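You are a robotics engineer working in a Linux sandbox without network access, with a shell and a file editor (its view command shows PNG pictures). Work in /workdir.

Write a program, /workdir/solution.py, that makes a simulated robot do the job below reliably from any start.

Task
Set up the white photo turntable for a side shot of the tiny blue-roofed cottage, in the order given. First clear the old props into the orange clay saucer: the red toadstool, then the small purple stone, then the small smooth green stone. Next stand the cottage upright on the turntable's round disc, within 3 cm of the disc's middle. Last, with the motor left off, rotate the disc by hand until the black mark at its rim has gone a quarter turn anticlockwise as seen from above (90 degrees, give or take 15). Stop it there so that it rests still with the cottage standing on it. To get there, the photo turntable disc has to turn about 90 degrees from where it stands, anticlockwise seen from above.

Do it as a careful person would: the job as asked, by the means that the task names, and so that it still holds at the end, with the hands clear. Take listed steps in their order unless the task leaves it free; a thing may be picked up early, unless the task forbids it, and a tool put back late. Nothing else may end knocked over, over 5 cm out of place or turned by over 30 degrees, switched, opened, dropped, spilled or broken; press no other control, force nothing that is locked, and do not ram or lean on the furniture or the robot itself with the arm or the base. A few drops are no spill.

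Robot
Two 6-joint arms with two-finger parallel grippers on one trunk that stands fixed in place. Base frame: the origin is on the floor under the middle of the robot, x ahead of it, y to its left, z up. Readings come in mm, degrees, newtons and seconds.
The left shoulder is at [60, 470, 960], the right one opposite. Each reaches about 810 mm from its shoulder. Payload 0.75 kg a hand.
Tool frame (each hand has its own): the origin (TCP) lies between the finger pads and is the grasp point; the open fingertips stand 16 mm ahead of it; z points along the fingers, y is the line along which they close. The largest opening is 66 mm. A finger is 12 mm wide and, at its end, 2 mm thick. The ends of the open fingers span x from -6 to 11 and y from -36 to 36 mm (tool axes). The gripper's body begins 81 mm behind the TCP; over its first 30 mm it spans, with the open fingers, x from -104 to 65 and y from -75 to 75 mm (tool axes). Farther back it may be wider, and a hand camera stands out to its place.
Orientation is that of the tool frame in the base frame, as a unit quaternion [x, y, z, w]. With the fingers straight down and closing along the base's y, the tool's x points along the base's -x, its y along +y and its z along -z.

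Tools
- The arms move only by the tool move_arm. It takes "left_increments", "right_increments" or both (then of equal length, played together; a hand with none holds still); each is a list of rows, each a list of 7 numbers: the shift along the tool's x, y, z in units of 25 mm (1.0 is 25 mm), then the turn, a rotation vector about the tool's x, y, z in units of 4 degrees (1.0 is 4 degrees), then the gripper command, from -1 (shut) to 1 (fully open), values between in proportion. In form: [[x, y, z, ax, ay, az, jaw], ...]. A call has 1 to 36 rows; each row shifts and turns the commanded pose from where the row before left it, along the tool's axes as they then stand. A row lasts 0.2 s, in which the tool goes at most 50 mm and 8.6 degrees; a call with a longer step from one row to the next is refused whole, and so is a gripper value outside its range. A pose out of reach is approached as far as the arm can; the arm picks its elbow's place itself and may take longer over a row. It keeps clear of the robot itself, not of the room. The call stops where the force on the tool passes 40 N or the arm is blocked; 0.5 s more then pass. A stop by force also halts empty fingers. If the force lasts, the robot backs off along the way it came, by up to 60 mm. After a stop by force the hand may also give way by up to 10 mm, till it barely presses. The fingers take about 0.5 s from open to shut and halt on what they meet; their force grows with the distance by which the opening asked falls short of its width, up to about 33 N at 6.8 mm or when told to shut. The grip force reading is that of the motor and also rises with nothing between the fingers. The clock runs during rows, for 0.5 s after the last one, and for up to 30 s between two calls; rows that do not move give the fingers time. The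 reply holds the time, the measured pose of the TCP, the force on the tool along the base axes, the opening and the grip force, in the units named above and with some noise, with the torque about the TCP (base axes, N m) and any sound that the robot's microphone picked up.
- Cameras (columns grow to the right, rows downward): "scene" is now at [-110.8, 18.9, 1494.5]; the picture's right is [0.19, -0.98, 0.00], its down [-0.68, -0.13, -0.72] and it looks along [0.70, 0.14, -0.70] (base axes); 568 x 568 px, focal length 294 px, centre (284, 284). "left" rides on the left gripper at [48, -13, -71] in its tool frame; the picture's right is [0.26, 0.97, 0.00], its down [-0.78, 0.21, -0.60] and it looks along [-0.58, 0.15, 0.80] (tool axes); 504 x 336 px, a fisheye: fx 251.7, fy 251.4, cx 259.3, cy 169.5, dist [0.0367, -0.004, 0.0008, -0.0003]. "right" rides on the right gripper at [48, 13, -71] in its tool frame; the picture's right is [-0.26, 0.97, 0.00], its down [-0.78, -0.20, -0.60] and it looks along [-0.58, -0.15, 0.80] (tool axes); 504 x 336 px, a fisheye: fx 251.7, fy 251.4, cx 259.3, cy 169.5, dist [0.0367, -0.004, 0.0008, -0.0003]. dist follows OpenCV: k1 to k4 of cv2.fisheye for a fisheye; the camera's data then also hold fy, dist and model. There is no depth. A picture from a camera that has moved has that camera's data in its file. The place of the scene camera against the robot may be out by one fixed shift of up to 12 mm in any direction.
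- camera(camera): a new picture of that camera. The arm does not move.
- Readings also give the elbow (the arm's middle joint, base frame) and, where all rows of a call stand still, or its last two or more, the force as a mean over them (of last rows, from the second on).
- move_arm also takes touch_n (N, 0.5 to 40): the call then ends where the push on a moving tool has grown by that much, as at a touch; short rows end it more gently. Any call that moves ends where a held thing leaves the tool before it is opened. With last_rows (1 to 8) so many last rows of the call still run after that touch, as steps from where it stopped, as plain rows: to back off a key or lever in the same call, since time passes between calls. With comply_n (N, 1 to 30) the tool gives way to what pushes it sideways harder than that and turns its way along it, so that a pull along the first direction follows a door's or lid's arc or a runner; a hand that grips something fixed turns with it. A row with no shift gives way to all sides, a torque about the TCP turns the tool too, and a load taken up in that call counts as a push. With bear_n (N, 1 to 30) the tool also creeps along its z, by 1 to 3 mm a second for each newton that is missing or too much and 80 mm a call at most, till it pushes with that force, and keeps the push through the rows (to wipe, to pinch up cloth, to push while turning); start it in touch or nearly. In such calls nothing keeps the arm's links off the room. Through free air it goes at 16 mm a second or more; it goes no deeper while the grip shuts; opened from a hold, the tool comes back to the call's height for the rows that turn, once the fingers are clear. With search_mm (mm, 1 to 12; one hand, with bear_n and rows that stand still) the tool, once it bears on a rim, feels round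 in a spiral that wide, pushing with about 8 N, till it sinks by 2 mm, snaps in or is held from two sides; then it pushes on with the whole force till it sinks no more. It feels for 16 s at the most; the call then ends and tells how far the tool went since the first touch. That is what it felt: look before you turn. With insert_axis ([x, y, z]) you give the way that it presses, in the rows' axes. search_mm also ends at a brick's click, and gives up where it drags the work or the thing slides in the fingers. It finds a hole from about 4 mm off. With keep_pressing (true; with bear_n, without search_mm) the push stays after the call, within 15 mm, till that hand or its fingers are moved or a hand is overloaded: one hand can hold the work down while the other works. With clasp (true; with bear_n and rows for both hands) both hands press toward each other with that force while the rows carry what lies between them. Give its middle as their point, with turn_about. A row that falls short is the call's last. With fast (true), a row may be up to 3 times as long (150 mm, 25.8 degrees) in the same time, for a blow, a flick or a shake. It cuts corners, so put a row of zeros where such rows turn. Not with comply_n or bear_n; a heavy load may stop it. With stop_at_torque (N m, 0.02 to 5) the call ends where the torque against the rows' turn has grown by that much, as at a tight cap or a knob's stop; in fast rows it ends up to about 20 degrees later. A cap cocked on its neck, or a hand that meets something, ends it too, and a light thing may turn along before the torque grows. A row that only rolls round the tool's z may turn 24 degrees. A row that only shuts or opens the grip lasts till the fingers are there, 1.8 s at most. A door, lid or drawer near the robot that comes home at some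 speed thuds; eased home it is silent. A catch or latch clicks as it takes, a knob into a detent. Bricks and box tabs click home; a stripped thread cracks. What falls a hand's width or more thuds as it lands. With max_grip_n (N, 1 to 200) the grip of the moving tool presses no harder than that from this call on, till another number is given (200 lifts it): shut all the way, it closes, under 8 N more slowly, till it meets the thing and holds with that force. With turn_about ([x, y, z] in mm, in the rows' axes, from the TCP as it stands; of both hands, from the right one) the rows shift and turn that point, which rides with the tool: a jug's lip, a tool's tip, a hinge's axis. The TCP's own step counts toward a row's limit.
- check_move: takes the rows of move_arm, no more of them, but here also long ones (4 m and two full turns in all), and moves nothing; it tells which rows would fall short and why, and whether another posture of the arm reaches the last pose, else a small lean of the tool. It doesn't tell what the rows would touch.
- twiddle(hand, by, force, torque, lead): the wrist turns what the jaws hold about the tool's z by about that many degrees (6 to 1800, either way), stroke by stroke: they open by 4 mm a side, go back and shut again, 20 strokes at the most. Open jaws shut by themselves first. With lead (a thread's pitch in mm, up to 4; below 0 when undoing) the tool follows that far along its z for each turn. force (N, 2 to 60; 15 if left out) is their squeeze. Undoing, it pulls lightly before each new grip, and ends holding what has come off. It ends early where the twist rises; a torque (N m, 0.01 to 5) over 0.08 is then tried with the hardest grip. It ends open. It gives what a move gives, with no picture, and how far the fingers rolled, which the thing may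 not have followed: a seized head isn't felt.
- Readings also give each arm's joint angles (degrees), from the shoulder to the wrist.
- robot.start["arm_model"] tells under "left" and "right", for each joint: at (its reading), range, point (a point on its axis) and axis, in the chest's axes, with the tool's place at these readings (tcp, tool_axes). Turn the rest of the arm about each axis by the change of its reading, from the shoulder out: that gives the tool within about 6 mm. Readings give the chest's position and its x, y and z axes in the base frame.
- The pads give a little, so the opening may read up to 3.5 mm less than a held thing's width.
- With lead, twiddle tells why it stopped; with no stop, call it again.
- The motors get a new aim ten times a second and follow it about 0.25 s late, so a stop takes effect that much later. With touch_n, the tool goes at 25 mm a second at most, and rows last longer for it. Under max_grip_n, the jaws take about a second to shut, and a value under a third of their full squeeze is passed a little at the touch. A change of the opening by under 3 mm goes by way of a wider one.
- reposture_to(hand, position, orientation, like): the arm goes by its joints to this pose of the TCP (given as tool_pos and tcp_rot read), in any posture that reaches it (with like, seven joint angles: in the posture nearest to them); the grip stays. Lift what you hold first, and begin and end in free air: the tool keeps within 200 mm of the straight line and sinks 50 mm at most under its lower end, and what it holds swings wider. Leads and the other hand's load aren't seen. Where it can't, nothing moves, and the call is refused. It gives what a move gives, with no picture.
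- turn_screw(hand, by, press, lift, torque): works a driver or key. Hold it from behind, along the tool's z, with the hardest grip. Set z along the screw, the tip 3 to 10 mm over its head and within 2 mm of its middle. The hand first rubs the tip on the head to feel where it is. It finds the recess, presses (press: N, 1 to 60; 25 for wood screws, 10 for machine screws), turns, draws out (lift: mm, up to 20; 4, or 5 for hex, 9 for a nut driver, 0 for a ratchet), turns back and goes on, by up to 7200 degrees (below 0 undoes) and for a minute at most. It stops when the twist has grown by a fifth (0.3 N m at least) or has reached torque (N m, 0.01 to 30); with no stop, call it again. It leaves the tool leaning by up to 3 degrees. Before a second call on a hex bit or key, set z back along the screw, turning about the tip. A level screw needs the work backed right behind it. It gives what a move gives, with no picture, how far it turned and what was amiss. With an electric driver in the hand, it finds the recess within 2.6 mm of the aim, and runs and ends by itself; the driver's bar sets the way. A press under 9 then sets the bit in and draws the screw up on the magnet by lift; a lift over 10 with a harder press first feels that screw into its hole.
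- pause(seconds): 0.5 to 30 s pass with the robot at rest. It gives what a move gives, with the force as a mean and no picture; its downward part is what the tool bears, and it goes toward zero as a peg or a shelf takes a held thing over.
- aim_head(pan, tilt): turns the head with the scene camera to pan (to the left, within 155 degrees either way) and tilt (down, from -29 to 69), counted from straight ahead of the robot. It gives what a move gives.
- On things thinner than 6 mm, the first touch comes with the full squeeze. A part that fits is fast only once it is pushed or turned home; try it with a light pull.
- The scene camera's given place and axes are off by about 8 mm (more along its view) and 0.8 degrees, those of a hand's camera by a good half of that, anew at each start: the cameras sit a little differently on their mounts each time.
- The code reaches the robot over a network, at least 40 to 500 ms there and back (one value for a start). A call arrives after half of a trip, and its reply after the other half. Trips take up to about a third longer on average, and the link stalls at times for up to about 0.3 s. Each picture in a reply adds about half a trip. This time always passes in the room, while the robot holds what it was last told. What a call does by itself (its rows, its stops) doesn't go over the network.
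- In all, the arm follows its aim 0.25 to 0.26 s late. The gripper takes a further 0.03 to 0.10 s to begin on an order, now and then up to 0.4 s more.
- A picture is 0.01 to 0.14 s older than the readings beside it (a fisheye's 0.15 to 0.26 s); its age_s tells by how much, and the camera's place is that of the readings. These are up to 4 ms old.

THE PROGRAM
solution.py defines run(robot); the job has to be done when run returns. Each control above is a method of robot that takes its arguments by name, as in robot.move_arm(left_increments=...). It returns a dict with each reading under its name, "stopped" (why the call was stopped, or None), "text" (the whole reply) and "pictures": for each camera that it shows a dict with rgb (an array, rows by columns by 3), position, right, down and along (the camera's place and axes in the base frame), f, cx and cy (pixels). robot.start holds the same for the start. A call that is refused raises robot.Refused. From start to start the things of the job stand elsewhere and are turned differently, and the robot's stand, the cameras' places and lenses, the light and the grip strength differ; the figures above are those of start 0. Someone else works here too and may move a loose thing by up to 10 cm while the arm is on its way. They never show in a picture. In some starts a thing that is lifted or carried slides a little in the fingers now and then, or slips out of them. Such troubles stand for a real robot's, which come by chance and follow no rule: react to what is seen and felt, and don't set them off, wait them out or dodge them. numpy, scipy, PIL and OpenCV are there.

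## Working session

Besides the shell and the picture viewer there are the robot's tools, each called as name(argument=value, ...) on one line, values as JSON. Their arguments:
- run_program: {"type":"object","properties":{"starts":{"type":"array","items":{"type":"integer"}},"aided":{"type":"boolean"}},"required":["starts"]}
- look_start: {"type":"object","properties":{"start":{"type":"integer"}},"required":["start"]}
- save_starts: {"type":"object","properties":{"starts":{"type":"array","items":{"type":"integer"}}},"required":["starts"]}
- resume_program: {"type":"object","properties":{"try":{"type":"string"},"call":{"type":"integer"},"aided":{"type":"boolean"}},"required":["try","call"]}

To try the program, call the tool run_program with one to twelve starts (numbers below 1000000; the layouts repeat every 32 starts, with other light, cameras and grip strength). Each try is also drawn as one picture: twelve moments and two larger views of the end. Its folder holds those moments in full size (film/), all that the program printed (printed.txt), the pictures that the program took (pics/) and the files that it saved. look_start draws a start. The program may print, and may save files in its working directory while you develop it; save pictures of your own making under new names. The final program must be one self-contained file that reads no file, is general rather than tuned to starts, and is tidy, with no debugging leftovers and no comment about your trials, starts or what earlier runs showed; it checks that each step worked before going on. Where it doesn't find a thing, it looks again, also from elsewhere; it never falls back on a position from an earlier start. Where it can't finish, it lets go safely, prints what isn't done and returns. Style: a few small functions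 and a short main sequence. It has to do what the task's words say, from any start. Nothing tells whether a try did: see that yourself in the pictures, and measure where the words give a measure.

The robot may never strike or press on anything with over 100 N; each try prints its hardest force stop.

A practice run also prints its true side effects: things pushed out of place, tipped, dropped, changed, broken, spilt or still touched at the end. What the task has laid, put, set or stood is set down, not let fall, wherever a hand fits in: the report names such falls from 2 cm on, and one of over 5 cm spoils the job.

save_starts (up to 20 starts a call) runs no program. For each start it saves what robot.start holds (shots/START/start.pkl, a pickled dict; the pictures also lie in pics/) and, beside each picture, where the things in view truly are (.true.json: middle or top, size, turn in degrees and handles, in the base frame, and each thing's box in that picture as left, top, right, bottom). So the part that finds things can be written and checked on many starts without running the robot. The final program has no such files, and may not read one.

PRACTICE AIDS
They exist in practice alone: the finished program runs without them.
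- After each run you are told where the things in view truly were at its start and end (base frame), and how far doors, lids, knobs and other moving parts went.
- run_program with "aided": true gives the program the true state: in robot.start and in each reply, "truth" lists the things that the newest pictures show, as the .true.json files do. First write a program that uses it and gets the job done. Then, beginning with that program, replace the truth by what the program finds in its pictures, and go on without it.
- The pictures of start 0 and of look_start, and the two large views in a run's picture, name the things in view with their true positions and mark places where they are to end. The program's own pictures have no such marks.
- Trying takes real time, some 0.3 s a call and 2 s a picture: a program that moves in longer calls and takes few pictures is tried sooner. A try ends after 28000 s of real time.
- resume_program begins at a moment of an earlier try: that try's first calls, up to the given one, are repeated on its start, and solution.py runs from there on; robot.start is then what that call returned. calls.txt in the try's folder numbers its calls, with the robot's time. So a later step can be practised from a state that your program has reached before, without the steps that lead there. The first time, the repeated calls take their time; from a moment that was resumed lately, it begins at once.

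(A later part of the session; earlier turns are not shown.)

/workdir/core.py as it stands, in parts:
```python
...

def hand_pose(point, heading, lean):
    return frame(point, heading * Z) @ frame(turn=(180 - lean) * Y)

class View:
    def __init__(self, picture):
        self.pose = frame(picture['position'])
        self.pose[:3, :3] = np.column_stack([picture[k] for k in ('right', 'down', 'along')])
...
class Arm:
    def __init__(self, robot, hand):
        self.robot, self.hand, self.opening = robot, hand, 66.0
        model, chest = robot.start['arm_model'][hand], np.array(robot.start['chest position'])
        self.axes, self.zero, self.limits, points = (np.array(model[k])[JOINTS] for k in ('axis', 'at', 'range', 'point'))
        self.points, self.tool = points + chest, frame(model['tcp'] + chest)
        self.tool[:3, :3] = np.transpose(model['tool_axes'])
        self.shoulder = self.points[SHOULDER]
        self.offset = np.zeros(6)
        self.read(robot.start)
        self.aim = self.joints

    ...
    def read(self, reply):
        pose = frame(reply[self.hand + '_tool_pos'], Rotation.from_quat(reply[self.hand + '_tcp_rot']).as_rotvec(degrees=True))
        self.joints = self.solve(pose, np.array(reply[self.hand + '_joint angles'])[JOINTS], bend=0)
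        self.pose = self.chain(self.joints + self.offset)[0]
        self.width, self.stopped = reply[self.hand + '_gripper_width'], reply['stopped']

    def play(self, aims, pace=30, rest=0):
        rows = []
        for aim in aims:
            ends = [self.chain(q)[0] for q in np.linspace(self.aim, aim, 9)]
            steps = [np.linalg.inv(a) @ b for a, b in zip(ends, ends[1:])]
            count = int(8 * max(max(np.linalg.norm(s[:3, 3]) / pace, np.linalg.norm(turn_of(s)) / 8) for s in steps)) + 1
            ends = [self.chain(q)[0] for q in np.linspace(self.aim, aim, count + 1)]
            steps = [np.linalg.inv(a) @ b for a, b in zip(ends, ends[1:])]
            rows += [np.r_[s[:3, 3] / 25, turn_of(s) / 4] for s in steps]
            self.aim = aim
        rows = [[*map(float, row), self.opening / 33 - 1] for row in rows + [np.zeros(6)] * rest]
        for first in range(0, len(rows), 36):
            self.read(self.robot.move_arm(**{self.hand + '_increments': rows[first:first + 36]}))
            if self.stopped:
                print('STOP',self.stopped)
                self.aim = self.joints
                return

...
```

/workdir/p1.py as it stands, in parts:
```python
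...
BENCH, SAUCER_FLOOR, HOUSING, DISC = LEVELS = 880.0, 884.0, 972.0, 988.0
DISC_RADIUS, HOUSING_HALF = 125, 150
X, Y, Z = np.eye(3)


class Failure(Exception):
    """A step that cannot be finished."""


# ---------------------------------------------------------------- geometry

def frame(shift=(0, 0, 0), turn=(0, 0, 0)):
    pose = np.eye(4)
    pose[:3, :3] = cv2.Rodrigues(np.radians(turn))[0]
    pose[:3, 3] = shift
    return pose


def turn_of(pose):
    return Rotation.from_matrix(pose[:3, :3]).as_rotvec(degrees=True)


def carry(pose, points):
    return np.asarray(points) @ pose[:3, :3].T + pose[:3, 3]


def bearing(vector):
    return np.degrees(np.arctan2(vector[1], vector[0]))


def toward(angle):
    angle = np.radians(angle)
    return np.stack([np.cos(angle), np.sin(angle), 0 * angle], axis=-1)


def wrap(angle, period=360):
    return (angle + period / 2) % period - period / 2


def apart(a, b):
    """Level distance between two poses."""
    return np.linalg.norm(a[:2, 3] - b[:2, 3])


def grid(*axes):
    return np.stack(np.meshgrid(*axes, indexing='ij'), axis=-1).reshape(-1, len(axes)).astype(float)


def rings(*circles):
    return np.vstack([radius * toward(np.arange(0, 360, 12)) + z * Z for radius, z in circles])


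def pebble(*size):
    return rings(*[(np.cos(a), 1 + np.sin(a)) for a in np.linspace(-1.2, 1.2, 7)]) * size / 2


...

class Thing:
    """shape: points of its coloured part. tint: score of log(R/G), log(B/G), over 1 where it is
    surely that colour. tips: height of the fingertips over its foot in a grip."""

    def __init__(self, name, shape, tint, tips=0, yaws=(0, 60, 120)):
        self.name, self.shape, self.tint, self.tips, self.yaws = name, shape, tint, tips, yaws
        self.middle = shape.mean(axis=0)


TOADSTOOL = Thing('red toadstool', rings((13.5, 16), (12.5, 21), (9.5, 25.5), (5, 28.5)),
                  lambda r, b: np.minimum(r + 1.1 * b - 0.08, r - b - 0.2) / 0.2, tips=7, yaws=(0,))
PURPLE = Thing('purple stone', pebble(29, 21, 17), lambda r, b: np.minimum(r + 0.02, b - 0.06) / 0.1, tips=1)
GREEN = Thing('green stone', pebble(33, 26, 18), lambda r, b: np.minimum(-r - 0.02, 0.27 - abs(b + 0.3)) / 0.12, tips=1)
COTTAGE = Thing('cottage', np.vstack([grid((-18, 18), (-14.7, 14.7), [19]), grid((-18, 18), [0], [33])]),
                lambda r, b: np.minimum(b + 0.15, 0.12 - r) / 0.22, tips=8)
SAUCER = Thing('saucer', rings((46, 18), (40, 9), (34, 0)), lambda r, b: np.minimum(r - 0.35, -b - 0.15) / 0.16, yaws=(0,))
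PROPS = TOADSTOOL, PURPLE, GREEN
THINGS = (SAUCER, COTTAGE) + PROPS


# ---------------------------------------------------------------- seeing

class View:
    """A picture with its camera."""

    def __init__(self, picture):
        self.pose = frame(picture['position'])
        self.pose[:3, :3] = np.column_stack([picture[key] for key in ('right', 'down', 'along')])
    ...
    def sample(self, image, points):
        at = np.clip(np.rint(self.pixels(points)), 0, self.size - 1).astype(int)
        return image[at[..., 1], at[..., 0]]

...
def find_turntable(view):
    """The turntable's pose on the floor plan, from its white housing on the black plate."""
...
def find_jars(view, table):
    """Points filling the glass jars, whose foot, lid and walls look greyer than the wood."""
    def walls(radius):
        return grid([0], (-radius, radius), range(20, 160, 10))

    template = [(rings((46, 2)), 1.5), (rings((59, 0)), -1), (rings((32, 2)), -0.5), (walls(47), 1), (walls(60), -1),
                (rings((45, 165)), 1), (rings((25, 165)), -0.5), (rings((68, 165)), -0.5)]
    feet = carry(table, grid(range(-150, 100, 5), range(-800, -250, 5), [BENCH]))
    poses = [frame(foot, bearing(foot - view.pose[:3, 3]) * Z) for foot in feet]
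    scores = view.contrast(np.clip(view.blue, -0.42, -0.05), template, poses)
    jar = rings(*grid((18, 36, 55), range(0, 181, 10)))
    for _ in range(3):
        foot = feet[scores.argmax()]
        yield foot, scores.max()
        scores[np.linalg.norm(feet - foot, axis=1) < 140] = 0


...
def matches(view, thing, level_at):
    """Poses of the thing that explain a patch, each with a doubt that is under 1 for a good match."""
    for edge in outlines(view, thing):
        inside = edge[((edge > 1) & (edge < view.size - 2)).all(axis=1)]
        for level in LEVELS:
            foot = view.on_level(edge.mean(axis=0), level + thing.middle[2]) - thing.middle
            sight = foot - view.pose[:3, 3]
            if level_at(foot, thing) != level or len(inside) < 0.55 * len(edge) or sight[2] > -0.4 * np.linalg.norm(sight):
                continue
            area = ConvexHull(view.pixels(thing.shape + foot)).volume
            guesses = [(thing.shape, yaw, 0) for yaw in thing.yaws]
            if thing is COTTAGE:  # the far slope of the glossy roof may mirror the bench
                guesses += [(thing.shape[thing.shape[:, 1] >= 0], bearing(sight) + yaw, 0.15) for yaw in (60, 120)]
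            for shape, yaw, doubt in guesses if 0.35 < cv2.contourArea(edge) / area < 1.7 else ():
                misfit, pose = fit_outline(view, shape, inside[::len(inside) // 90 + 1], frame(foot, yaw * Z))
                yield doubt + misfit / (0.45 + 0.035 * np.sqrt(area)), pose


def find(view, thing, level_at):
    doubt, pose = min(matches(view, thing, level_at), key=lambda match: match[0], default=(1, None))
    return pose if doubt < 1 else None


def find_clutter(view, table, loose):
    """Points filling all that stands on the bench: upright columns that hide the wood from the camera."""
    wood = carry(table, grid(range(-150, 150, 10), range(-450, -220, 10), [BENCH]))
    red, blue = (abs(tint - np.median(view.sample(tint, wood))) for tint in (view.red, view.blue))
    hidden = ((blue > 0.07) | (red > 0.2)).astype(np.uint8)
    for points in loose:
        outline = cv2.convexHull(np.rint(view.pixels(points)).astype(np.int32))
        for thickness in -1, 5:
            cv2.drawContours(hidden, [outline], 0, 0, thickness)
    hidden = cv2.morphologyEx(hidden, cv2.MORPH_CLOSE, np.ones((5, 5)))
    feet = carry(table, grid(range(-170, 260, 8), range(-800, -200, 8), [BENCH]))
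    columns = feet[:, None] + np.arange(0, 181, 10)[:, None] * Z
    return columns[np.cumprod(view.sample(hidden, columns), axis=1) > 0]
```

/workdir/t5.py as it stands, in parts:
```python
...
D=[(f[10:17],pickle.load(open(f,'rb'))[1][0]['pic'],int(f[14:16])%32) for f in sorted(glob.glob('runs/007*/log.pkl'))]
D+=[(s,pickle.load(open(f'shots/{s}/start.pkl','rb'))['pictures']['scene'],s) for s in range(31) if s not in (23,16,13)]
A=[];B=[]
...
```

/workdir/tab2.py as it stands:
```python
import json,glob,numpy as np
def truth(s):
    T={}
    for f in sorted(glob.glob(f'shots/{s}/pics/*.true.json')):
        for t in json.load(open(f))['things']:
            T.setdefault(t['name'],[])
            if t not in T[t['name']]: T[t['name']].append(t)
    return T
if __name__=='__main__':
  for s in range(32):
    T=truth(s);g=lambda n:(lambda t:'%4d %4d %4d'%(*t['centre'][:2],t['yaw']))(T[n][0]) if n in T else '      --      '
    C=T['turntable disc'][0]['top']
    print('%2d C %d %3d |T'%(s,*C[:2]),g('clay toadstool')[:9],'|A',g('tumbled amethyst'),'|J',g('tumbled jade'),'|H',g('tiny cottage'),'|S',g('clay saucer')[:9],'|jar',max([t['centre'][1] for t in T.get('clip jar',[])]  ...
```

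```bash
cd /workdir && python - <<'E'
s=open('p1.py').read()
s=s.replace('''    jar = rings(*grid((18, 36, 55), range(0, 181, 10)))
    for _ in range(3):
        foot = feet[scores.argmax()]
        yield foot, scores.max()
        scores[np.linalg.norm(feet - foot, axis=1) < 140] = 0
''','''    for _ in range(2):
        if scores.max() > 0.17:
            foot = feet[scores.argmax()]
            yield foot + rings(*grid((18, 36, 55), range(0, 181, 10)))
            scores[np.linalg.norm(feet - foot, axis=1) < 140] = 0
''')
s=s[:s.index('def find_clutter')]+'''def find_plants(view, table, loose):
    """Points filling the pots and moss: upright columns whose strong colour hides the wood."""
    wood = carry(table, grid(range(-150, 150, 10), range(-450, -220, 10), [BENCH]))
    blue = view.blue - np.median(view.sample(view.blue, wood))
    plant = ((view.red > 0.5) | (blue < -0.25)).astype(np.uint8)
    for points in loose:
        outline = cv2.convexHull(np.rint(view.pixels(points)).astype(np.int32))
        for thickness in -1, 5:
            cv2.drawContours(plant, [outline], 0, 0, thickness)
    feet = carry(table, grid(range(-170, 260, 8), range(-800, -200, 8), [BENCH]))
    columns = feet[:, None] + np.arange(0, 50, 10)[:, None] * Z
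    solid = np.cumprod(view.sample(plant, columns), axis=1) > 0
    leaves = feet[solid[:, -1], None] + grid((-12, 12), (-20, 20), range(55, 140, 15))
    return np.vstack([columns[solid], leaves.reshape(-1, 3)])


def find_mark(view, table):
    """Bearing of the black mark from the disc's middle: a thin dark streak with white around it."""
    angles = np.arange(0, 360, 0.5)
    points = table[:3, 3] + DISC * Z + np.array([84, 103, 106, 109, 112])[:, None, None] * toward(angles)
    pixels = view.pixels(points)
    light = np.log(view.sample(view.light, points) + 8)
    around = np.minimum(np.minimum(np.roll(light, 9, axis=1), np.roll(light, -9, axis=1)), light[0])
    grey = np.hypot(view.sample(view.red, points), view.sample(view.blue, points)) < 0.3
    usable = (grey & ((pixels > 0) & (pixels < view.size)).all(axis=2)).all(axis=0)
    depth = np.median((around - light)[1:], axis=0) * usable
    return angles[depth.argmax()] if depth.max() > 0.2 else None


def find_fingertips(views, mount):
    """Pixels of the open fingertips: they alone stay dark in all of a hand camera's pictures."""
    light, tool = np.max([view.light for view in views], axis=0), views[0].pose @ np.linalg.inv(mount)
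    for tip in FINGERTIPS:
        guess, root = views[0].pixels(carry(tool, [tip, tip * (0, 1.1, 0)]))
        pixels = (grid(range(-40, 41), range(-40, 41)) + guess).astype(int)
        shade = light[pixels[:, 1], pixels[:, 0]]
        dark = pixels[shade < np.percentile(shade, (3, 70)) @ (0.6, 0.4)]
        yield dark[np.argsort(dark @ (root - guess))[:5]].mean(axis=0)
'''
a=s.index('class Thing');b=s.index('# ---------------------------------------------------------------- seeing')
s=s[:a]+'''class Thing:
    """shape: points of its coloured part. tint: a score of log(R/G) and log(B/G), over 1 where it is
    surely that colour. waist: the height at which it is gripped. awkward: the cost of each heading of
    the hand, counted from its long axis; None for a round thing."""

    def __init__(self, name, shape, tint, waist, awkward=None):
        self.name, self.shape, self.tint, self.middle = name, shape, tint, shape.mean(axis=0)
        self.round = awkward is None
        self.awkward = (0 * HEADINGS if self.round else awkward)[:, None]
        pads = frame((-3.5, 0, min(-3, waist - 17.5)))
        self.grips = np.array([[hand_pose(waist * Z, heading, lean) @ pads for lean in LEANS] for heading in HEADINGS])


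ASKEW = np.sin(np.radians(HEADINGS)) ** 2
TOADSTOOL = Thing('red toadstool', rings((13.5, 16), (12.5, 21), (9.5, 25.5), (5, 28.5)),
                  lambda r, b: np.minimum(r + 1.1 * b - 0.08, r - b - 0.2) / 0.2, 18)
PURPLE = Thing('purple stone', pebble(29, 21, 17), lambda r, b: np.minimum(r + 0.02, b - 0.06) / 0.1, 8.5, 2 * ASKEW)
GREEN = Thing('green stone', pebble(33, 26, 18),
              lambda r, b: np.minimum(-r - 0.02, 0.27 - abs(b + 0.3)) / 0.12, 9, 1.5 * ASKEW)
COTTAGE = Thing('cottage', np.vstack([grid((-18, 0, 18), (-14.7, 0, 14.7), [19]), grid((-18, 0, 18), [0], (29, 33))]),
                lambda r, b: np.minimum(b + 0.15, 0.12 - r) / 0.22, 20, np.where(HEADINGS % 90, np.inf, 0))
SAUCER = Thing('saucer', rings((46, 18), (40, 9), (34, 0)), lambda r, b: np.minimum(r - 0.35, -b - 0.15) / 0.16, 0)
PROPS = TOADSTOOL, PURPLE, GREEN
THINGS = (SAUCER, COTTAGE) + PROPS


'''+s[b:]
s=s.replace("for yaw in thing.yaws]","for yaw in ([0] if thing.round else [0, 60, 120])]")
s=s.replace("X, Y, Z = np.eye(3)\n","""X, Y, Z = np.eye(3)
JOINTS, SHOULDER, ELBOW = [0, 1, 3, 4, 5, 6], 1, 2
LINK, REACH, HAND = 303, 596, 200
PARKED = np.array([-25.0, -22, 75, 0, 100, 0])
# How far the aim of each soft joint has to lie from its goal, going forth and going back.
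LAG_FORTH, LAG_BACK = np.array([(0.1, -0.25, -0.15, 0.1, 0.1, 0.1), (-0.15, -1.8, -0.75, -0.15, -0.15, -0.1)])
FINGERTIPS = np.array([(6.5, -34, 16), (6.5, 34, 16)])
OPEN, WIDE, NARROW = 66, 56, 38
HEADINGS, LEANS = np.arange(0, 360, 15), np.arange(0, 46, 5)
HOVER, CEILING = 60, 1120
""")
s=s.replace('''def grid(*axes):''','''def hand_pose(point, heading, lean):
    """Fingers down, then leaning out towards the heading; they close level, across the heading."""
    return frame(point, heading * Z) @ frame(turn=(180 - lean) * Y)


def grid(*axes):''')
open('p1.py','w').write(s)
E
cat > p2.py <<'E'
from p1 import *


# ---------------------------------------------------------------- arms

class Arm:
    """One arm, steered by its joints. offset and mount hold the errors of their readings and of its camera's seat."""

    def __init__(self, robot, hand):
        self.robot, self.hand, self.opening, self.parked = robot, hand, OPEN, False
        model, chest = robot.start['arm_model'][hand], np.array(robot.start['chest position'])
        self.axes, self.zero, points = (np.array(model[key])[JOINTS] for key in ('axis', 'at', 'point'))
        self.points, self.tool = points + chest, frame(model['tcp'] + chest)
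        self.tool[:3, :3] = np.transpose(model['tool_axes'])
        self.shoulder, self.offset = self.points[SHOULDER], np.zeros(6)
        self.read(robot.start)
        self.aim = self.reading
        self.mount = np.linalg.inv(self.pose) @ View(robot.start['pictures'][hand]).pose

    @property
    def joints(self):
        return self.reading + self.offset

    @property
    def pose(self):
        return self.pose_at(self.joints)

    def pose_at(self, joints):
        pose = np.eye(4)
        for axis, point, angle in zip(self.axes, self.points, joints - self.zero):
            step = frame(point, axis * angle)
            step[:3, 3] -= step[:3, :3] @ point
            pose = pose @ step
        return pose @ self.tool

    def solve(self, pose, start=None, shoulder=None):
        """Joints for a pose. With the shoulder's angle given, the hand's lean gives way instead of its place."""
        def error(joints):
            miss = np.linalg.solve(pose, self.pose_at(joints))
            return np.r_[miss[:3, 3], 0.4 * turn_of(miss), 0 if shoulder is None else 30 * (joints[SHOULDER] - shoulder)]

        if start is None:
            waist = bearing(carry(pose, -HAND * Z) - self.shoulder)
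            start = -waist, 20, 70, 0, 70, wrap(waist + 90 - bearing(pose[:, 1]))
        return least_squares(error, np.add(start, 1e-3), x_scale=10, xtol=1e-5, ftol=1e-5, gtol=1e-4).x

    def raised(self, pose, height, reach=REACH):
        """The pose lifted, and drawn towards the shoulder as far as the reach demands."""
        pose = frame(height * Z) @ pose
        wrist = carry(pose, -HAND * Z) - self.shoulder
        pose[:2, 3] += wrist[:2] * min(0, np.sqrt(reach ** 2 - wrist[2] ** 2) / np.linalg.norm(wrist[:2]) - 1)
        return pose

    def read(self, reply):
        turn = Rotation.from_quat(reply[self.hand + '_tcp_rot']).as_rotvec(degrees=True)
        pose = frame(reply[self.hand + '_tool_pos'], turn)
        self.reading = self.solve(pose, np.array(reply[self.hand + '_joint angles'])[JOINTS])
        self.width = reply[self.hand + '_gripper_width']
        if reply['stopped']:
            self.aim = self.reading
            raise Failure(f"the {self.hand} arm stopped: {reply['stopped']}")

    def steps_to(self, aim, count):
        poses = [self.pose_at(joints) for joints in np.linspace(self.aim, aim, count + 1)]
        return np.array([(step[:3, 3], turn_of(step)) for step in np.linalg.solve(poses[:-1], poses[1:])])

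    def play(self, aims, pace):
        """Send the motors through these aims, at pace mm a row."""
        rows = []
        for aim in aims:
            count = int(8 * (np.linalg.norm(self.steps_to(aim, 8), axis=2) / (pace, 8)).max()) + 1
            rows += [np.r_[shift / 25, turn / 4, 2 * self.opening / OPEN - 1].tolist() for shift, turn in self.steps_to(aim, count)]
            self.aim = aim
        for first in range(0, len(rows), 36):
            self.read(self.robot.move_arm(**{self.hand + '_increments': rows[first:first + 36]}, max_grip_n=20))

    def follow(self, way, pace=30):
        """Go through these joint angles, taking up the joints' slack before each leg."""
        aims, last, lag = [], self.joints, self.aim - self.reading
        for joints in way:
            lag = np.select([joints > last + 0.1, joints < last - 0.1], [LAG_FORTH, LAG_BACK], lag)
            aims += [last + lag - self.offset, joints + lag - self.offset]
            last = joints
        self.play(aims, pace)

    def settle(self, pose, tries):
        """Close the last millimetres by the readings, without the shoulder, which sticks most."""
        for _ in range(tries):
            if np.linalg.norm((pose - self.pose)[:3, 3]) > 1.2:
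                step = self.solve(pose, self.joints, self.joints[SHOULDER]) - self.joints
                lag = self.aim - self.reading
                lag = np.select([step > 0.1, step < -0.1], [np.maximum(lag, LAG_FORTH), np.minimum(lag, LAG_BACK)], lag)
                self.play([self.reading + lag, self.reading + lag + step], pace=6)

    def lower(self, pose):
        joints = self.solve(pose)
        self.follow([self.solve(frame(24 * Z) @ pose, joints, joints[SHOULDER])], pace=15)
        self.settle(frame(14 * Z) @ pose, 3)
        self.settle(pose, 2)

    def lift(self):
        start = self.pose
        self.settle(frame(30 * Z) @ start, 1)
        self.follow([self.solve(self.raised(start, HOVER))], pace=15)

    def grip(self, opening):
        self.opening = min(opening, OPEN)
        self.play([self.aim] * 3, pace=6)

    def jump(self, joints):
        """A long move high above the bench. It also tells the motors' aim anew."""
        self.parked, self.aim = joints is PARKED, joints - self.offset + np.where(joints > self.joints, LAG_FORTH, LAG_BACK)
        pose = self.pose_at(self.aim)
        self.read(self.robot.reposture_to(hand=self.hand, position=pose[:3, 3].tolist(), like=np.insert(self.aim, 2, 0).tolist(),
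                                          orientation=Rotation.from_matrix(pose[:3, :3]).as_quat().tolist()))

    def withdraw(self):
        if not self.parked:
            if self.pose[2, 3] < CEILING - 20:
                heights = np.linspace(0, CEILING - self.pose[2, 3], 4)[1:]
                self.follow([self.solve(self.raised(self.pose, height)) for height in heights])
            self.jump(PARKED)

    def view(self):
        self.read(self.robot.pause(seconds=0.5))
        view = View(self.robot.camera(camera=self.hand)['pictures'][self.hand])
        view.pose, view.reading = self.pose @ self.mount, self.reading
        return view

    def gaze(self, target, back, swing, roll, height):
        """Look at a target from high up, standing back from it by so much."""
        heading = bearing(target - self.shoulder) + swing
        out = np.clip(np.linalg.norm((target - self.shoulder)[:2]) - back, 250, 540)
        pose = hand_pose(self.shoulder * (1, 1, 0) + out * toward(heading) + height * Z, heading, 0)
        sight = carry(np.linalg.inv(pose), target)
        tip = toward(bearing(sight) + 90) * np.degrees(np.arccos(sight[2] / np.linalg.norm(sight)))
        self.jump(self.solve(self.raised(pose @ frame(turn=tip) @ frame(turn=roll * Z) @ frame(turn=14 * Y), 0)))
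        return self.view()


# ---------------------------------------------------------------- the scene

ON_DISC, ON_BENCH = (0, 0, DISC), (-50, -330, BENCH)
# Where each hand looks from: the target in the turntable's frame, then the rest of Arm.gaze's arguments.
LOOKOUTS = {'left': [(ON_DISC, 90, -8, -70, 1130), (ON_DISC, 170, 8, 0, 1170), (ON_DISC, 60, 0, 70, 1110),
                     (ON_BENCH, 280, 0, 0, 1170), (ON_BENCH, 100, 0, -70, 1170), (ON_BENCH, 150, -10, 70, 1170)],
            'right': [(ON_BENCH, 220, 0, 0, 1180), (ON_BENCH, 60, 0, -70, 1160), (ON_BENCH, 100, 12, 70, 1160),
                      (ON_DISC, 250, 0, 0, 1160), (ON_BENCH, 140, -6, 30, 1170)]}


class Scene:
    """What the robot has seen: the turntable, what stands around it and where the loose things lie."""

    def __init__(self, robot):
        self.robot, self.arms = robot, [Arm(robot, hand) for hand in LOOKOUTS]
        self.head_error, self.places = frame(), {}
        self.table = self.furniture = self.first_mark = None

    def head_view(self):
        view = View(self.robot.camera(camera='scene')['pictures']['scene'])
        view.pose = view.pose @ self.head_error
        return view

    def level_at(self, point, thing):
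        """The height of what a thing would rest on there; None outside the work area."""
        x, y, _ = carry(np.linalg.inv(self.table), point)
        if max(abs(x), abs(y)) < HOUSING_HALF:
            return DISC if np.hypot(x, y) < DISC_RADIUS else HOUSING
        if thing is not SAUCER and SAUCER in self.places and apart(frame(point), self.places[SAUCER]) < 40:
            return SAUCER_FLOOR
        return BENCH if -215 < x < 190 and -650 < y < -HOUSING_HALF else None

    def look(self, view, things=THINGS):
        """Note where the view shows these things, and return the ones that it shows."""
        seen = []
        for thing in things:
            pose = find(view, thing, self.level_at)
            if pose is not None:
                self.places[thing] = frame(pose[:3, 3]) if thing.round else pose
                seen.append(thing)
        return seen

    def withdraw(self, but=None):
        for arm in self.arms:
            if arm is not but:
                arm.withdraw()

    def tour(self, arm):
        self.withdraw()
        arm.grip(OPEN)
        for target, *stance in LOOKOUTS[arm.hand]:
            yield arm.gaze(carry(self.table, target), *stance)

    def views(self):
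        """One view after another: from the head, then from both hands' lookouts."""
        self.withdraw()
        yield self.head_view()
        for arm in self.arms:
            yield from self.tour(arm)

    def search(self, thing):
        if not any(thing in self.look(view) for view in self.views()):
            raise Failure(f'the {thing.name} is nowhere to be seen')

    def obstacles(self, but, above=BENCH):
        points = np.vstack([self.furniture] + [carry(pose, thing.shape) for thing, pose in self.places.items() if thing is not but])
        return cKDTree(points[points[:, 2] > above + 3])


def face_turntable(scene):
    scene.withdraw()
    for pan, tilt in (2, 46), (15, 40), (-15, 40):
        scene.robot.aim_head(pan=pan, tilt=tilt)
        scene.table = find_turntable(scene.head_view())
        if scene.table is not None:
            return
    raise Failure('the turntable is nowhere to be seen')


def calibrate(scene, head, tours):
    """Fit the errors of the joints and cameras so that all views agree on where the things lie."""
    views = [head] + sum(tours, [])
    sightings = [(view, thing, find(view, thing, scene.level_at)) for view in views for thing in THINGS]
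    sightings = [(view, thing, pose, view.pixels(carry(pose, thing.middle))) for view, thing, pose in sightings if pose is not None]
    feet = {thing: np.median([s[2][:3, 3] for s in sightings if s[1] is thing], axis=0) for _, thing, _, _ in sightings}
    middles = {thing: np.append(foot[:2], DISC if foot[2] > BENCH + 50 else BENCH) + thing.middle for thing, foot in feet.items()}
    given, mounts = head.pose, [arm.mount for arm in scene.arms]
    tips = [list(find_fingertips(tour, mount)) for tour, mount in zip(tours, mounts)]
    spread = np.repeat([10, 0.7] + [2.5, 2.5, 4, 0.4] * 2 + [100] * len(THINGS), 3)

    def misfit(x):
        errors = (x * spread).reshape(-1, 3)
        scene.head_error = frame(*errors[:2])
        head.pose, misses = given @ scene.head_error, []
        for arm, own, mount, tour, seen in zip(scene.arms, (errors[2:6], errors[6:10]), mounts, tours, tips):
            arm.offset, arm.mount = own[:2].ravel(), mount @ frame(*own[2:])
            for view in tour:
                view.pose = arm.pose_at(view.reading + arm.offset) @ arm.mount
            misses += list(tour[0].pixels(carry(tour[0].pose @ np.linalg.inv(arm.mount), FINGERTIPS)) - seen)
        for view, thing, _, seen in sightings:
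            middle = middles[thing] + errors[10 + THINGS.index(thing)] * (1, 1, 0)
            misses.append((view.pixels(middle) - seen) * (2.5 if view is head else 1))
        return np.append(misses, x)

    x = np.full(len(spread), 0.1)
    for loss in 'soft_l1', 'cauchy':
        x = least_squares(misfit, x, loss=loss, f_scale=2, ftol=1e-4).x
    agreed = np.linalg.norm(misfit(x)[8:-len(x)].reshape(-1, 2), axis=1) < 3
    return all(sum(ok and s[0] in tour for ok, s in zip(agreed, sightings)) >= 10 for tour in tours)


def map_furniture(scene, view):
    housing = grid(range(-150, 151, 10), range(-150, 151, 10), np.arange(HOUSING, BENCH, -10))
    disc = rings(*[(radius, DISC) for radius in range(5, DISC_RADIUS + 1, 10)])
    switch = grid((-172, -162), range(80, 121, 10), BENCH + np.arange(32, 73, 10))
    backdrop = grid((165, 175, 185), range(-140, 141, 10), BENCH + np.arange(0, 320, 10))
    loose = [carry(pose, np.vstack([thing.shape, thing.shape * (1, 1, 0)])) for thing, pose in scene.places.items()]
    scene.furniture = np.vstack([carry(scene.table, np.vstack([housing, disc, switch, backdrop])),
                                 find_plants(view, scene.table, loose), *find_jars(view, scene.table)])


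def survey(scene):
    """Look round with all three cameras, make them agree, and map the bench."""
    face_turntable(scene)
    for _ in range(2):
        tours = [list(scene.tour(arm)) for arm in scene.arms]
        scene.withdraw()
        scene.head_error = frame()
        head = scene.head_view()
        if calibrate(scene, head, tours):
            break
    else:
        raise Failure('the cameras do not agree on where things lie')
    scene.table = find_turntable(head)
    for view in sum(tours, []):
        scene.look(view, [thing for thing in THINGS if thing not in scene.places])
    scene.look(head)
    map_furniture(scene, head)
    marks = (find_mark(view, scene.table) for view in tours[0] + [head])
    scene.first_mark = next((mark for mark in marks if mark is not None), None)


# ---------------------------------------------------------------- planning

TURNED = np.add.outer(HEADINGS, HEADINGS) % 360 // HEADINGS[1]


def hand_balls(opening):
    """Balls that fill the hand: x, y, z in the tool frame, radius, and the room wanted round each."""
    fingers = [(2.5, side * (opening / 2 + 0.17 * back), 14 - back, 5 + 0.17 * back, 6 + 0.15 * back)
               for side in (-1, 1) for back in (0, 8, 18, 30, 45, 60, 80)]
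    body = grid(np.linspace(-104, 65, 9), np.linspace(-75, 75, 7), (-86, -111), [5], [20])
    rest = [(48, 0, -71, 25, 15), (-100, 0, -125, 25, 20), (0, 0, -150, 50, 20), (0, 0, -HAND, 50, 20)]
    return np.vstack([fingers, body, rest])


def crowding(arm, poses, balls, obstacles):
    """For each tool pose: 0 where hand and forearm have all the room they want, 1 where they touch."""
    wrists = poses[:, :3, 3] - HAND * poses[:, :3, 2]
    spans = wrists - arm.shoulder
    up = np.cross(np.cross(spans, Z), spans)
    rise = np.sqrt(np.maximum(0, LINK ** 2 - (spans ** 2).sum(axis=1) / 4)) / np.linalg.norm(up, axis=1)
    forearms = np.linspace(arm.shoulder + spans / 2 + up * rise[:, None], wrists, 8, axis=1)
    hands = np.einsum('nij,kj->nki', poses[:, :3, :3], balls[:, :3]) + poses[:, None, :3, 3]
    radius, room = np.vstack([balls[:, 3:], [(40, 20)] * 8]).T
    distance = obstacles.query(np.hstack([hands, forearms]), distance_upper_bound=90)[0]
    return np.clip(1 - (distance - radius) / room, 0, 1).max(axis=1)


def grip_costs(arm, thing, place, opening, obstacles):
    """The cost of each heading and lean of the hand at a thing in this place; infinite out of reach."""
    poses = place @ thing.grips
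    wrists = poses[..., :3, 3] - HAND * poses[..., :3, 2] - arm.shoulder
    twist = abs(wrap(HEADINGS + bearing(place[:, 0]) - bearing(place[:3, 3] - arm.shoulder)))[:, None]
    within = (np.linalg.norm(wrists, axis=2) < REACH) & (twist < 110)
    costs = np.where(within, (LEANS / 45) ** 2 + 0.5 * (twist / 90) ** 2, np.inf)
    if within.any():
        tight = np.max([crowding(arm, np.array([arm.raised(pose, height) for pose in poses[within]]),
                                 hand_balls(opening), obstacles) for height in (0, HOVER)], axis=0)
        costs[within] += 3 * tight ** 2 / (1.02 - tight)
    return costs


def placing_costs(scene, arm, thing, spots, opening=NARROW):
    """Costs by spot, by the thing's yaw there, and by heading and lean of the grip."""
    obstacles = scene.obstacles(thing, spots[0][2])
    return np.array([grip_costs(arm, thing, frame(spot), opening, obstacles)[TURNED] for spot in spots])


def final_spots(scene, thing):
    """The disc's middle for the cottage; for a prop, the free thirds of the saucer."""
    if thing is COTTAGE:
        return [carry(scene.table, DISC * Z)]
    middle = scene.places[SAUCER][:3, 3] + (SAUCER_FLOOR - BENCH) * Z
    others = [scene.places[prop][:3, 3] for prop in PROPS if prop is not thing and in_place(scene, prop)]
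    angles = np.arange(0, 360, 30)
    if len(others) == 1:
        angles = bearing(others[0] - middle) + np.array([120, 240])
    spots = middle + 20 * toward(angles)
    if len(others) == 2:
        spots = [max(middle + rings((20, 0)), key=lambda spot: np.linalg.norm(others - spot, axis=1).min())]
    return spots


def halfway_costs(scene, thing):
    """Free spots of the bench, and by spot and yaw the cost of taking the thing on from there."""
    spots = carry(scene.table, grid(range(-150, 100, 40), range(-430, -220, 40), [BENCH]))
    spots = spots[scene.obstacles(thing).query(spots + 15 * Z)[0] > 40]
    onward = [placing_costs(scene, arm, thing, spots, WIDE) + thing.awkward
              + placing_costs(scene, arm, thing, final_spots(scene, thing)).min(axis=(0, 1)) for arm in scene.arms]
    return spots, np.min(onward, axis=(0, 3, 4))[..., None, None] + 3


def cheapest(scene, thing, holds):
    """Of the holds (costs of grips, by arm), the best with its goal: (arm, grip, goal pose).
    Where no hand can do it in one go, the goal is a spot on the bench to take it on from."""
    def options(spots, onward):
        for arm, hold in holds.items():
            costs = hold + placing_costs(scene, arm, thing, spots) + onward
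            spot, yaw, *grip = np.unravel_index(costs.argmin(), costs.shape)
            yield costs.min(), arm, tuple(grip), frame(spots[spot], HEADINGS[yaw] * Z)

    best = min(options(final_spots(scene, thing), 0), key=lambda option: option[0])
    if best[0] > 8:
        best = min(best, *options(*halfway_costs(scene, thing)), key=lambda option: option[0])
    print('   plan', thing.name, round(best[0], 1), best[1].hand, HEADINGS[best[2][0]], LEANS[best[2][1]], best[3][:3, 3].round())  # DEV
    if best[0] > 100:
        raise Failure(f'there is no room to handle the {thing.name}')
    return best[1:]


def travel(scene, arm, pose, thing):
    """Take the hand to hover over a pose, by the lowest way that is clear."""
    scene.withdraw(but=arm)
    goal, obstacles = arm.raised(pose, HOVER), scene.obstacles(thing)
    balls = np.vstack([hand_balls(WIDE), (0, 0, 8, 20, 6)]) + (0, 0, 0, 0, 15)
    lowest, ways = min(max(arm.pose[2, 3], goal[2, 3]), CEILING), []
    for z, reach in (lowest, REACH), ((lowest + CEILING) / 2, REACH), (CEILING, REACH), (CEILING, REACH - 70):
        way = [arm.solve(arm.raised(end, max(0, z - end[2, 3]), reach)) for end in (arm.pose, goal)] + [arm.solve(goal)]
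        poses = np.array([arm.pose_at(joints) for joints in np.linspace([arm.joints] + way[:-1], way, 12).reshape(-1, 6)])
        ways.append((crowding(arm, poses, balls, obstacles).max() + 0.05 * len(ways), way))
    arm.parked = False
    print('   ways', [round(w[0], 2) for w in ways])  # DEV
    arm.follow(min(ways, key=lambda way: way[0])[1])


# ---------------------------------------------------------------- moving things

def in_place(scene, thing):
    if thing not in scene.places:
        return False
    if thing is COTTAGE:
        return apart(scene.places[thing], scene.table) < 18
    return apart(scene.places[thing], scene.places[SAUCER]) < 33


def approach(scene, thing):
    """Hover over the thing, planning anew till the hand's camera finds it where the plan has it."""
    for tolerance in 12, 12, 20, 45, 90:
        place = scene.places[thing]
        obstacles = scene.obstacles(thing, place[2, 3])
        arm, grip, _ = cheapest(scene, thing, {arm: grip_costs(arm, thing, place, WIDE, obstacles) + thing.awkward for arm in scene.arms})
        arm.opening = WIDE
        travel(scene, arm, place @ thing.grips[grip], thing)
        if thing not in scene.look(arm.view()):
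            raise Failure(f'the {thing.name} is not where it was')
        seen = scene.places[thing]
        turn = wrap(bearing(seen[:, 0]) - bearing(place[:, 0]), 180)
        if apart(seen, place) < 12 and abs(turn) < tolerance:
            return arm, grip, frame(seen[:3, 3], (bearing(place[:, 0]) + np.clip(turn, -12, 12)) * Z)
    raise Failure(f'the hand does not get over the {thing.name}')


def pick(scene, thing):
    arm, grip, place = approach(scene, thing)
    arm.lower(place @ thing.grips[grip])
    arm.grip(0)
    if not 14 < arm.width < 42:
        raise Failure(f'the fingers missed the {thing.name}')
    arm.lift()
    return arm, grip


def put(scene, thing, arm, grip):
    hold = np.full(thing.grips.shape[:2], np.inf)
    hold[grip] = 0
    for _ in range(3):
        saucer, goal = scene.places[SAUCER], cheapest(scene, thing, {arm: hold})[2]
        travel(scene, arm, goal @ thing.grips[grip], thing)
        if goal[2, 3] != SAUCER_FLOOR:
            break
        others = [other for other in THINGS if other is not thing]
        if SAUCER not in scene.look(arm.view(), others):
            scene.look(scene.head_view(), others)
        if apart(saucer, scene.places[SAUCER]) < 8:
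            goal[:3, 3] += (scene.places[SAUCER] - saucer)[:3, 3]
            break
    if arm.width < 14:
        raise Failure(f'the {thing.name} slipped out')
    arm.lower(frame(-2 * Z) @ goal @ thing.grips[grip])
    arm.grip(arm.width + 11)
    arm.lift()
    arm.grip(WIDE)
    if thing not in scene.look(arm.view()):
        scene.search(thing)


def let_go(scene):
    for arm in scene.arms:
        if not arm.parked:
            arm.grip(max(arm.width + 11, NARROW))
            arm.withdraw()


def bring(scene, thing):
    """Move a thing to its place, starting over after a mishap."""
    for _ in range(8):
        try:
            scene.search(thing)
            if not in_place(scene, thing):
                put(scene, thing, *pick(scene, thing))
            if in_place(scene, thing):
                return
        except Failure as mishap:
            print('Trying again:', mishap)
            let_go(scene)
    raise Failure(f'the {thing.name} could not be put in its place')


# ---------------------------------------------------------------- turning the disc

def read_mark(scene):
    for view in scene.tour(scene.arms[0]):
        mark = find_mark(view, scene.table)
        if mark is not None:
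            return mark
    raise Failure('the black mark is nowhere to be seen')


def drag_disc(scene, angle, press):
    """Press the shut fingertips on the disc near its rim and draw them round its middle."""
    middle = carry(scene.table, DISC * Z)
    arm = min(scene.arms, key=lambda arm: np.linalg.norm(arm.shoulder - middle))
    heading = bearing(middle - arm.shoulder)
    arc = middle - 100 * toward(heading + np.linspace(-angle, angle, int(abs(angle) / 6) + 2) / 2)
    poses = [hand_pose(point, heading, 10) @ frame((-6, 0, -16)) for point in arc]
    arm.opening = 0
    travel(scene, arm, poses[0], None)
    arm.lower(poses[0])
    lag = np.where(np.arange(6) == SHOULDER, arm.aim - arm.reading, 0) - arm.offset
    arm.play([arm.solve(frame(-press * Z) @ pose, arm.joints, arm.joints[SHOULDER]) + lag for pose in poses], pace=8)
    arm.lift()


def turn_disc(scene, quarter=90):
    mark, press = read_mark(scene), 6
    if scene.first_mark is None:
        scene.first_mark = mark
    for _ in range(8):
        missing = wrap(scene.first_mark + quarter - mark)
        print('   mark', mark, missing)  # DEV
        if abs(missing) < 6:
            return
        angle = np.clip(missing + 3 * np.sign(missing), -100, 100)
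        drag_disc(scene, angle, press)
        before, mark = mark, read_mark(scene)
        if wrap(mark - before) / angle < 0.5:
            press += 3
    raise Failure('the disc does not come to a quarter turn')


def run(robot):
    scene = Scene(robot)
    try:
        survey(scene)
        for thing in PROPS + (COTTAGE,):
            bring(scene, thing)
        turn_disc(scene)
    except Failure as failure:
        print('Not done:', failure)
    let_go(scene)
E
cat > t6.py <<'E'
from p2 import *
import pickle,types,time,sys
from tab2 import truth
N={TOADSTOOL:'clay toadstool',PURPLE:'tumbled amethyst',GREEN:'tumbled jade',COTTAGE:'tiny cottage',SAUCER:'clay saucer'}
def mk(s):
    st=pickle.load(open(f'shots/{s}/start.pkl','rb'));T=truth(s);sc=Scene(types.SimpleNamespace(start=st))
    C=np.array(T['turntable disc'][0]['top'])*[1,1,0];sc.table=frame(C)
    for t,n in N.items(): e=T[n][0];sc.places[t]=frame((*e['centre'][:2],e['foot_top_z'][0]),0*Z if t.round else e['yaw']*Z)
    import p2
    jy=max([j['centre'][1] for j in T.get('clip jar',[])] or [C[1]-580])
    p2.find_jars=lambda v,t:[(C[0]-60,jy-d,BENCH)+rings(*grid((18,36,55),range(0,181,10))) for d in(0,160)]
    p2.find_plants=lambda v,t,l:np.vstack([C+(215,y,BENCH)+rings(*grid((10,28),range(0,60,10)),*grid((15,30,45),range(55,140,15))) for y in(-320,-440,-560)]+[C+(60,-470,BENCH)+rings(*grid((15,32),(10,25)))])
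    map_furniture(sc,None);return sc
if __name__=='__main__':
  for s in range(int(sys.argv[1]),32,2):
    sc=mk(s);t0=time.time();out='%2d'%s
    import p2;p2.print=lambda *a:L.append(a);L=[]
    for t in PROPS+(COTTAGE,):
        out+=' | '
        for k in range(3):
            if in_place(sc,t): break
            ob=sc.obstacles(t,sc.places[t][2,3])
            try: arm,g,goal=cheapest(sc,t,{a:grip_costs(a,t,sc.places[t],WIDE,ob)+t.awkward for a in sc.arms})
            except Failure: out+='FAIL';break
            sc.places[t]=goal;a=L[-1];out+=' %5.1f %s %3d %2d'%(a[2],a[3][0],a[4],a[5])
    print(out,' t%.0f'%(time.time()-t0),flush=True)
E
(OMP_NUM_THREADS=1 python t6.py 0 > o0.txt 2>&1 & OMP_NUM_THREADS=1 python t6.py 1 > o1.txt 2>&1; wait); sort -n o0.txt o1.txt
```

```text
 0 |    0.2 l 315  5 |    1.6 l   0  0 |    0.4 r 180  5 |    1.7 l   0 35  t3
 1 |    0.1 l 300  0 |    1.0 l 345 15 |    2.7 r 300 20 |    2.0 l  90 30  t2
 2 |    0.6 l 330 25 |    3.9 l   0 15   0.2 r   0 10 |    7.2 r 315 35 |    3.6 r 180  5   0.5 l  90 10  t9
 3 |    2.1 r  60 45 | FAIL |    0.4 r   0  5 |    3.7 r  90 45  t5
 4 |    0.2 l   0 15 |    4.9 l   0 30 |   11.0 r  75 40 | FAIL  t7
 5 |    0.0 l 315  0 |    1.0 l 180 10 | FAIL |    3.5 r 180  0   0.4 l  90 20  t12
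 6 |    0.1 l   0 10 |    0.2 l   0  0 |    3.9 r   0 30 |    2.8 l  90 25  t2
 7 |    0.3 l 270  0 |    0.3 l 180  0 |    0.5 r 165 10 |    0.8 l 270 25  t2
 8 |    0.2 l   0 10 |    2.4 l 300 20 |    8.1 l 165 40   1.6 r 180 20 |    1.0 l 270 30  t3
 9 |    0.8 l   0 25 |    0.4 l 180 10 |    0.6 r 165  5 |    1.7 l 270 40  t2
10 |    0.6 l 315 25 |    6.1 l   0 40 |    0.6 r   0  0 |    0.8 l 180 10  t2
11 |    0.7 l   0 20 |    2.1 l 195  0 |    1.0 r 195 20 | FAIL  t7
12 |    0.1 l 330 10 |    3.1 l 180 25 |    3.5 l   0 25 |   90.2 l  90 30  t8
13 |    8.4 l 315 45 |    5.0 r 315 40 |    1.8 r 300 10 |    2.2 r   0 45  t5
14 |    0.1 l 330 10 |    2.8 l   0 20 |    7.7 l 315 40 |   42.5 l  90 30  t5
15 |    0.0 l 345  0 |    0.2 l 180  0 |    4.3 r  30 30 |   12.4 l   0 25  t5
16 |    1.6 l 330 30 |    4.6 l   0 30   0.3 r 180 10 |    0.4 r   0  5 |    4.9 r 180 30   0.9 l  90 30  t10
17 |    0.2 l 345 10 |    1.1 l   0 15 |    5.6 r 135 15   1.3 l   0  0 |    1.7 l  90 40  t7
18 |    0.7 l 315 15 |    3.9 l  15  0   0.5 r 180 15 |    5.3 r 315 30 |    3.3 r   0  5   0.0 l 270  0  t12
19 |    0.5 l 345 20 |    1.0 l   0  5 |    9.3 r  15 40 | FAIL  t5
20 |    0.6 l 330 25 |    5.9 l 180 40 |    1.9 r 270 15 |    5.5 r 180 45   0.4 l 180 10  t4
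21 |    0.9 l 315 30 |    3.4 l 195  0   0.0 r   0  5 |    0.2 r 180  0 |    3.8 r 270 25   0.0 l 180  0  t12
22 |    0.2 l 345 15 |    3.2 l   0 25 |    4.3 r 135  0 |    1.2 l  90 35  t2
23 |    0.3 l 345 15 |    7.2 l   0 25   3.3 r 180 25 |    9.4 r  45 40 | FAIL  t6
24 |    0.4 l 330 10 |    4.1 l 195 20   0.3 r   0 10 |    4.2 r 240 35 |    5.0 r   0 35   0.6 l 270 25  t8
25 |    0.4 l 315 20 |    4.4 l   0 35 |    0.3 r   0  0 |    1.6 l  90  0  t2
26 |    0.0 l 315  5 |    1.2 l 150 15 |    0.2 r 180 10 |    1.1 l 270 30  t3
27 |    1.8 l 345 40 |    4.3 l   0 10   1.0 r 180  5 |    7.0 r  30 30   2.7 r   0  0 |    0.4 l   0 15  t6
28 |    0.8 l   0 25 |    0.3 l 180  5 |    3.8 r 330 25 |    2.1 l 270 35  t2
29 |    0.7 l 315 20 |    4.4 l 180 30   0.4 r   0 10 |    0.5 r   0 15 |    4.2 r 180 15   0.9 l  90 30  t12
30 |    0.6 l 315 25 |    3.2 l   0  0   0.1 r 180  5 |    0.3 r 180  5 |    0.9 l 270 30  t6
31 |    2.5 l 345 45 | FAIL |    0.6 r 165  5 | FAIL  t5
```

```bash
cd /workdir && cat > solution.py <<'E'
import sys; sys.path.insert(0,'/workdir')
from p2 import *
import pickle
def run(robot):
    sc=Scene(robot);survey(sc);L,R=sc.arms;log=[]
    print(L.offset.round(1),R.offset.round(1),sc.table[:2,3],sc.first_mark,{t.name:p[:3,3].round() for t,p in sc.places.items()})
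    R.jump(R.solve(hand_pose((270,-130,1230),70,60)))
    for hd,ln,op in ((-90,90,66),(-90,90,20),(-90,0,66),(0,0,66),(-90,0,20),(-180,0,66)):
        p=(330,70,1270) if ln==90 else (330,140,1140)
        L.jump(L.solve(hand_pose(p,hd,ln)));L.grip(op)
        R.read(robot.pause(seconds=.5));log.append((robot.camera(camera='right')['pictures']['right'],R.pose@R.mount,L.pose))
    pickle.dump(log,open('log.pkl','wb'))
E
```

```text
(no output)
```

run_program(starts=[0], aided=true)

```text
start 0: the program ran to its end; ended at 99 s after 67 calls; force stops 0; side effects: none; picture: runs/008_start0/film.png
truly, at the start (base frame, mm): clay toadstool middle [464.0, 146.0, 1002.0], turned 28.0 degrees; clay saucer middle [370.0, -28.0, 889.0], turned -2.0 degrees; tumbled amethyst middle [491.0, 279.0, 997.0], turned -55.0 degrees; tumbled jade middle [385.0, -129.0, 889.0], turned 180.0 degrees; tiny cottage middle [470.0, -35.0, 898.0], turned -2.0 degrees; turntable disc top [490.0, 220.0, 988.0], turned -90.0 degrees; photo turntable disc middle [490.0, 220.0, 982.0], turned to 0.0 degrees (shut 0.0, open 360.0); clip jar clip middle [374.0, -504.0, 1047.0], turned to 0.0 degrees (shut 0.0, open 150.0); clip jar lid middle [429.0, -504.0, 1052.0], turned to -0.0 degrees (shut 0.0, open 220.0); clip jar clip middle [374.0, -344.0, 1047.0], turned to 0.0 degrees (shut 0.0, open 150.0); clip jar lid middle [429.0, -344.0, 1052.0], turned to -0.0 degrees (shut 0.0, open 220.0); clip jar middle [430.0, -504.0, 962.0], turned -90.0 degrees; small spray bottle trigger middle [539.0, -564.0, 1060.0], turned to -0.0 degrees (shut 0.0, open 20.0); photo turntable switch middle [327.0, 320.0, 932.0], turned to 0.0 degrees (shut 0.0, open 90.0); clip jar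 middle [430.0, -344.0, 962.0], turned -90.0 degrees; small spray bottle middle [570.0, -564.0, 992.0], turned 0.0 degrees
truly, at the end (base frame, mm): clay toadstool middle [464.0, 146.0, 1002.0], turned 28.0 degrees; clay saucer middle [370.0, -28.0, 889.0], turned -2.0 degrees; tumbled amethyst middle [491.0, 279.0, 997.0], turned -55.0 degrees; tumbled jade middle [385.0, -129.0, 889.0], turned 180.0 degrees; tiny cottage middle [470.0, -35.0, 898.0], turned -2.0 degrees; turntable disc top [490.0, 220.0, 988.0], turned -90.0 degrees; photo turntable disc middle [490.0, 220.0, 982.0], turned to 0.0 degrees (shut 0.0, open 360.0); photo turntable switch middle [327.0, 320.0, 932.0], turned to 0.0 degrees (shut 0.0, open 90.0); clip jar clip middle [374.0, -344.0, 1047.0], turned to 0.0 degrees (shut 0.0, open 150.0); clip jar lid middle [429.0, -344.0, 1052.0], turned to -0.0 degrees (shut 0.0, open 220.0); clip jar middle [430.0, -344.0, 962.0], turned -90.0 degrees; tampers drawer middle [439.0, 158.0, 736.0], slid to 0.0 (shut 0.0, open 270.0); clip jar clip middle [374.0, -504.0, 1047.0], turned to 0.0 degrees (shut 0.0, open 150.0); clip jar lid middle [429.0, -504.0, 1052.0], turned to -0.0 degrees (shut 0.0, open 220.0)
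truly, parts that move: photo turntable disc turns from 0 (shut) to 360 (open) degrees: 0 at the start, 0 to 0 on the way, 0 at the end; clip jar clip turns from 0 (shut) to 150 (open) degrees: 0 at the start, 0 to 0 on the way, 0 at the end; clip jar lid turns from 0 (shut) to 220 (open) degrees: -0 at the start, -0 to -0 on the way, -0 at the end; clip jar clip turns from 0 (shut) to 150 (open) degrees: 0 at the start, 0 to 0 on the way, 0 at the end; clip jar lid turns from 0 (shut) to 220 (open) degrees: -0 at the start, -0 to -0 on the way, -0 at the end; small spray bottle trigger turns from 0 (shut) to 20 (open) degrees: -0 at the start, -0 to -0 on the way, -0 at the end; photo turntable switch turns from 0 (shut) to 90 (open) degrees: 0 at the start, 0 to 0 on the way, 0 at the end; twine reel crank turns from 0 (shut) to 360 (open) degrees: -0 at the start, -0 to -0 on the way, -0 at the end
[ 1.1  0.5 -0.4 -3.9 -1.5  1.7] [-0.2  0.5 -1.1  1.6 -0.7  3.3] [498. 224.] 180.0 {'red toadstool': array([469., 149., 988.]), 'purple stone': array([498., 283., 988.]), 'cottage': array([477., -33., 880.]), 'green stone': array([ 390., -126.,  880.]), 'saucer': array([373., -25., 880.])}
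```

```bash
cd /workdir && python - <<'E'
from p2 import *
import pickle
log=pickle.load(open('runs/008_start0/log.pkl','rb'));ims=[]
for k,(pic,cam,tool) in enumerate(log):
    v=View(pic);v.pose=cam;a=np.arange(-140,140,.6);b=a if k<2 else a-110;n=len(a)
    g=grid(b,a)
    if k<2: G=np.c_[g[:,0],g[:,1],0*g[:,0]-90]
    elif k in(2,4): G=np.c_[0*g[:,0],g[:,1],g[:,0]]
    else: G=np.c_[g[:,1],0*g[:,0],g[:,0]]
    im=cv2.remap(pic['rgb'][...,::-1].copy(),v.pixels(carry(tool,G)).reshape(n,n,2).astype(np.float32),None,cv2.INTER_CUBIC)
    im=(255*(im/255)**.55).astype(np.uint8)
    for u in range(-125,126,25):
        for w in range(-250,126,25):
            p=(int((u-a[0])/.6),int((w-b[0])/.6));cv2.circle(im,p,1,(0,0,255) if u and w else (0,255,255),-1)
    ims.append(im)
cv2.imwrite('v/a.png',np.vstack([np.hstack(ims[:3]),np.hstack(ims[3:])]))
E
```

```text
(no output)
```

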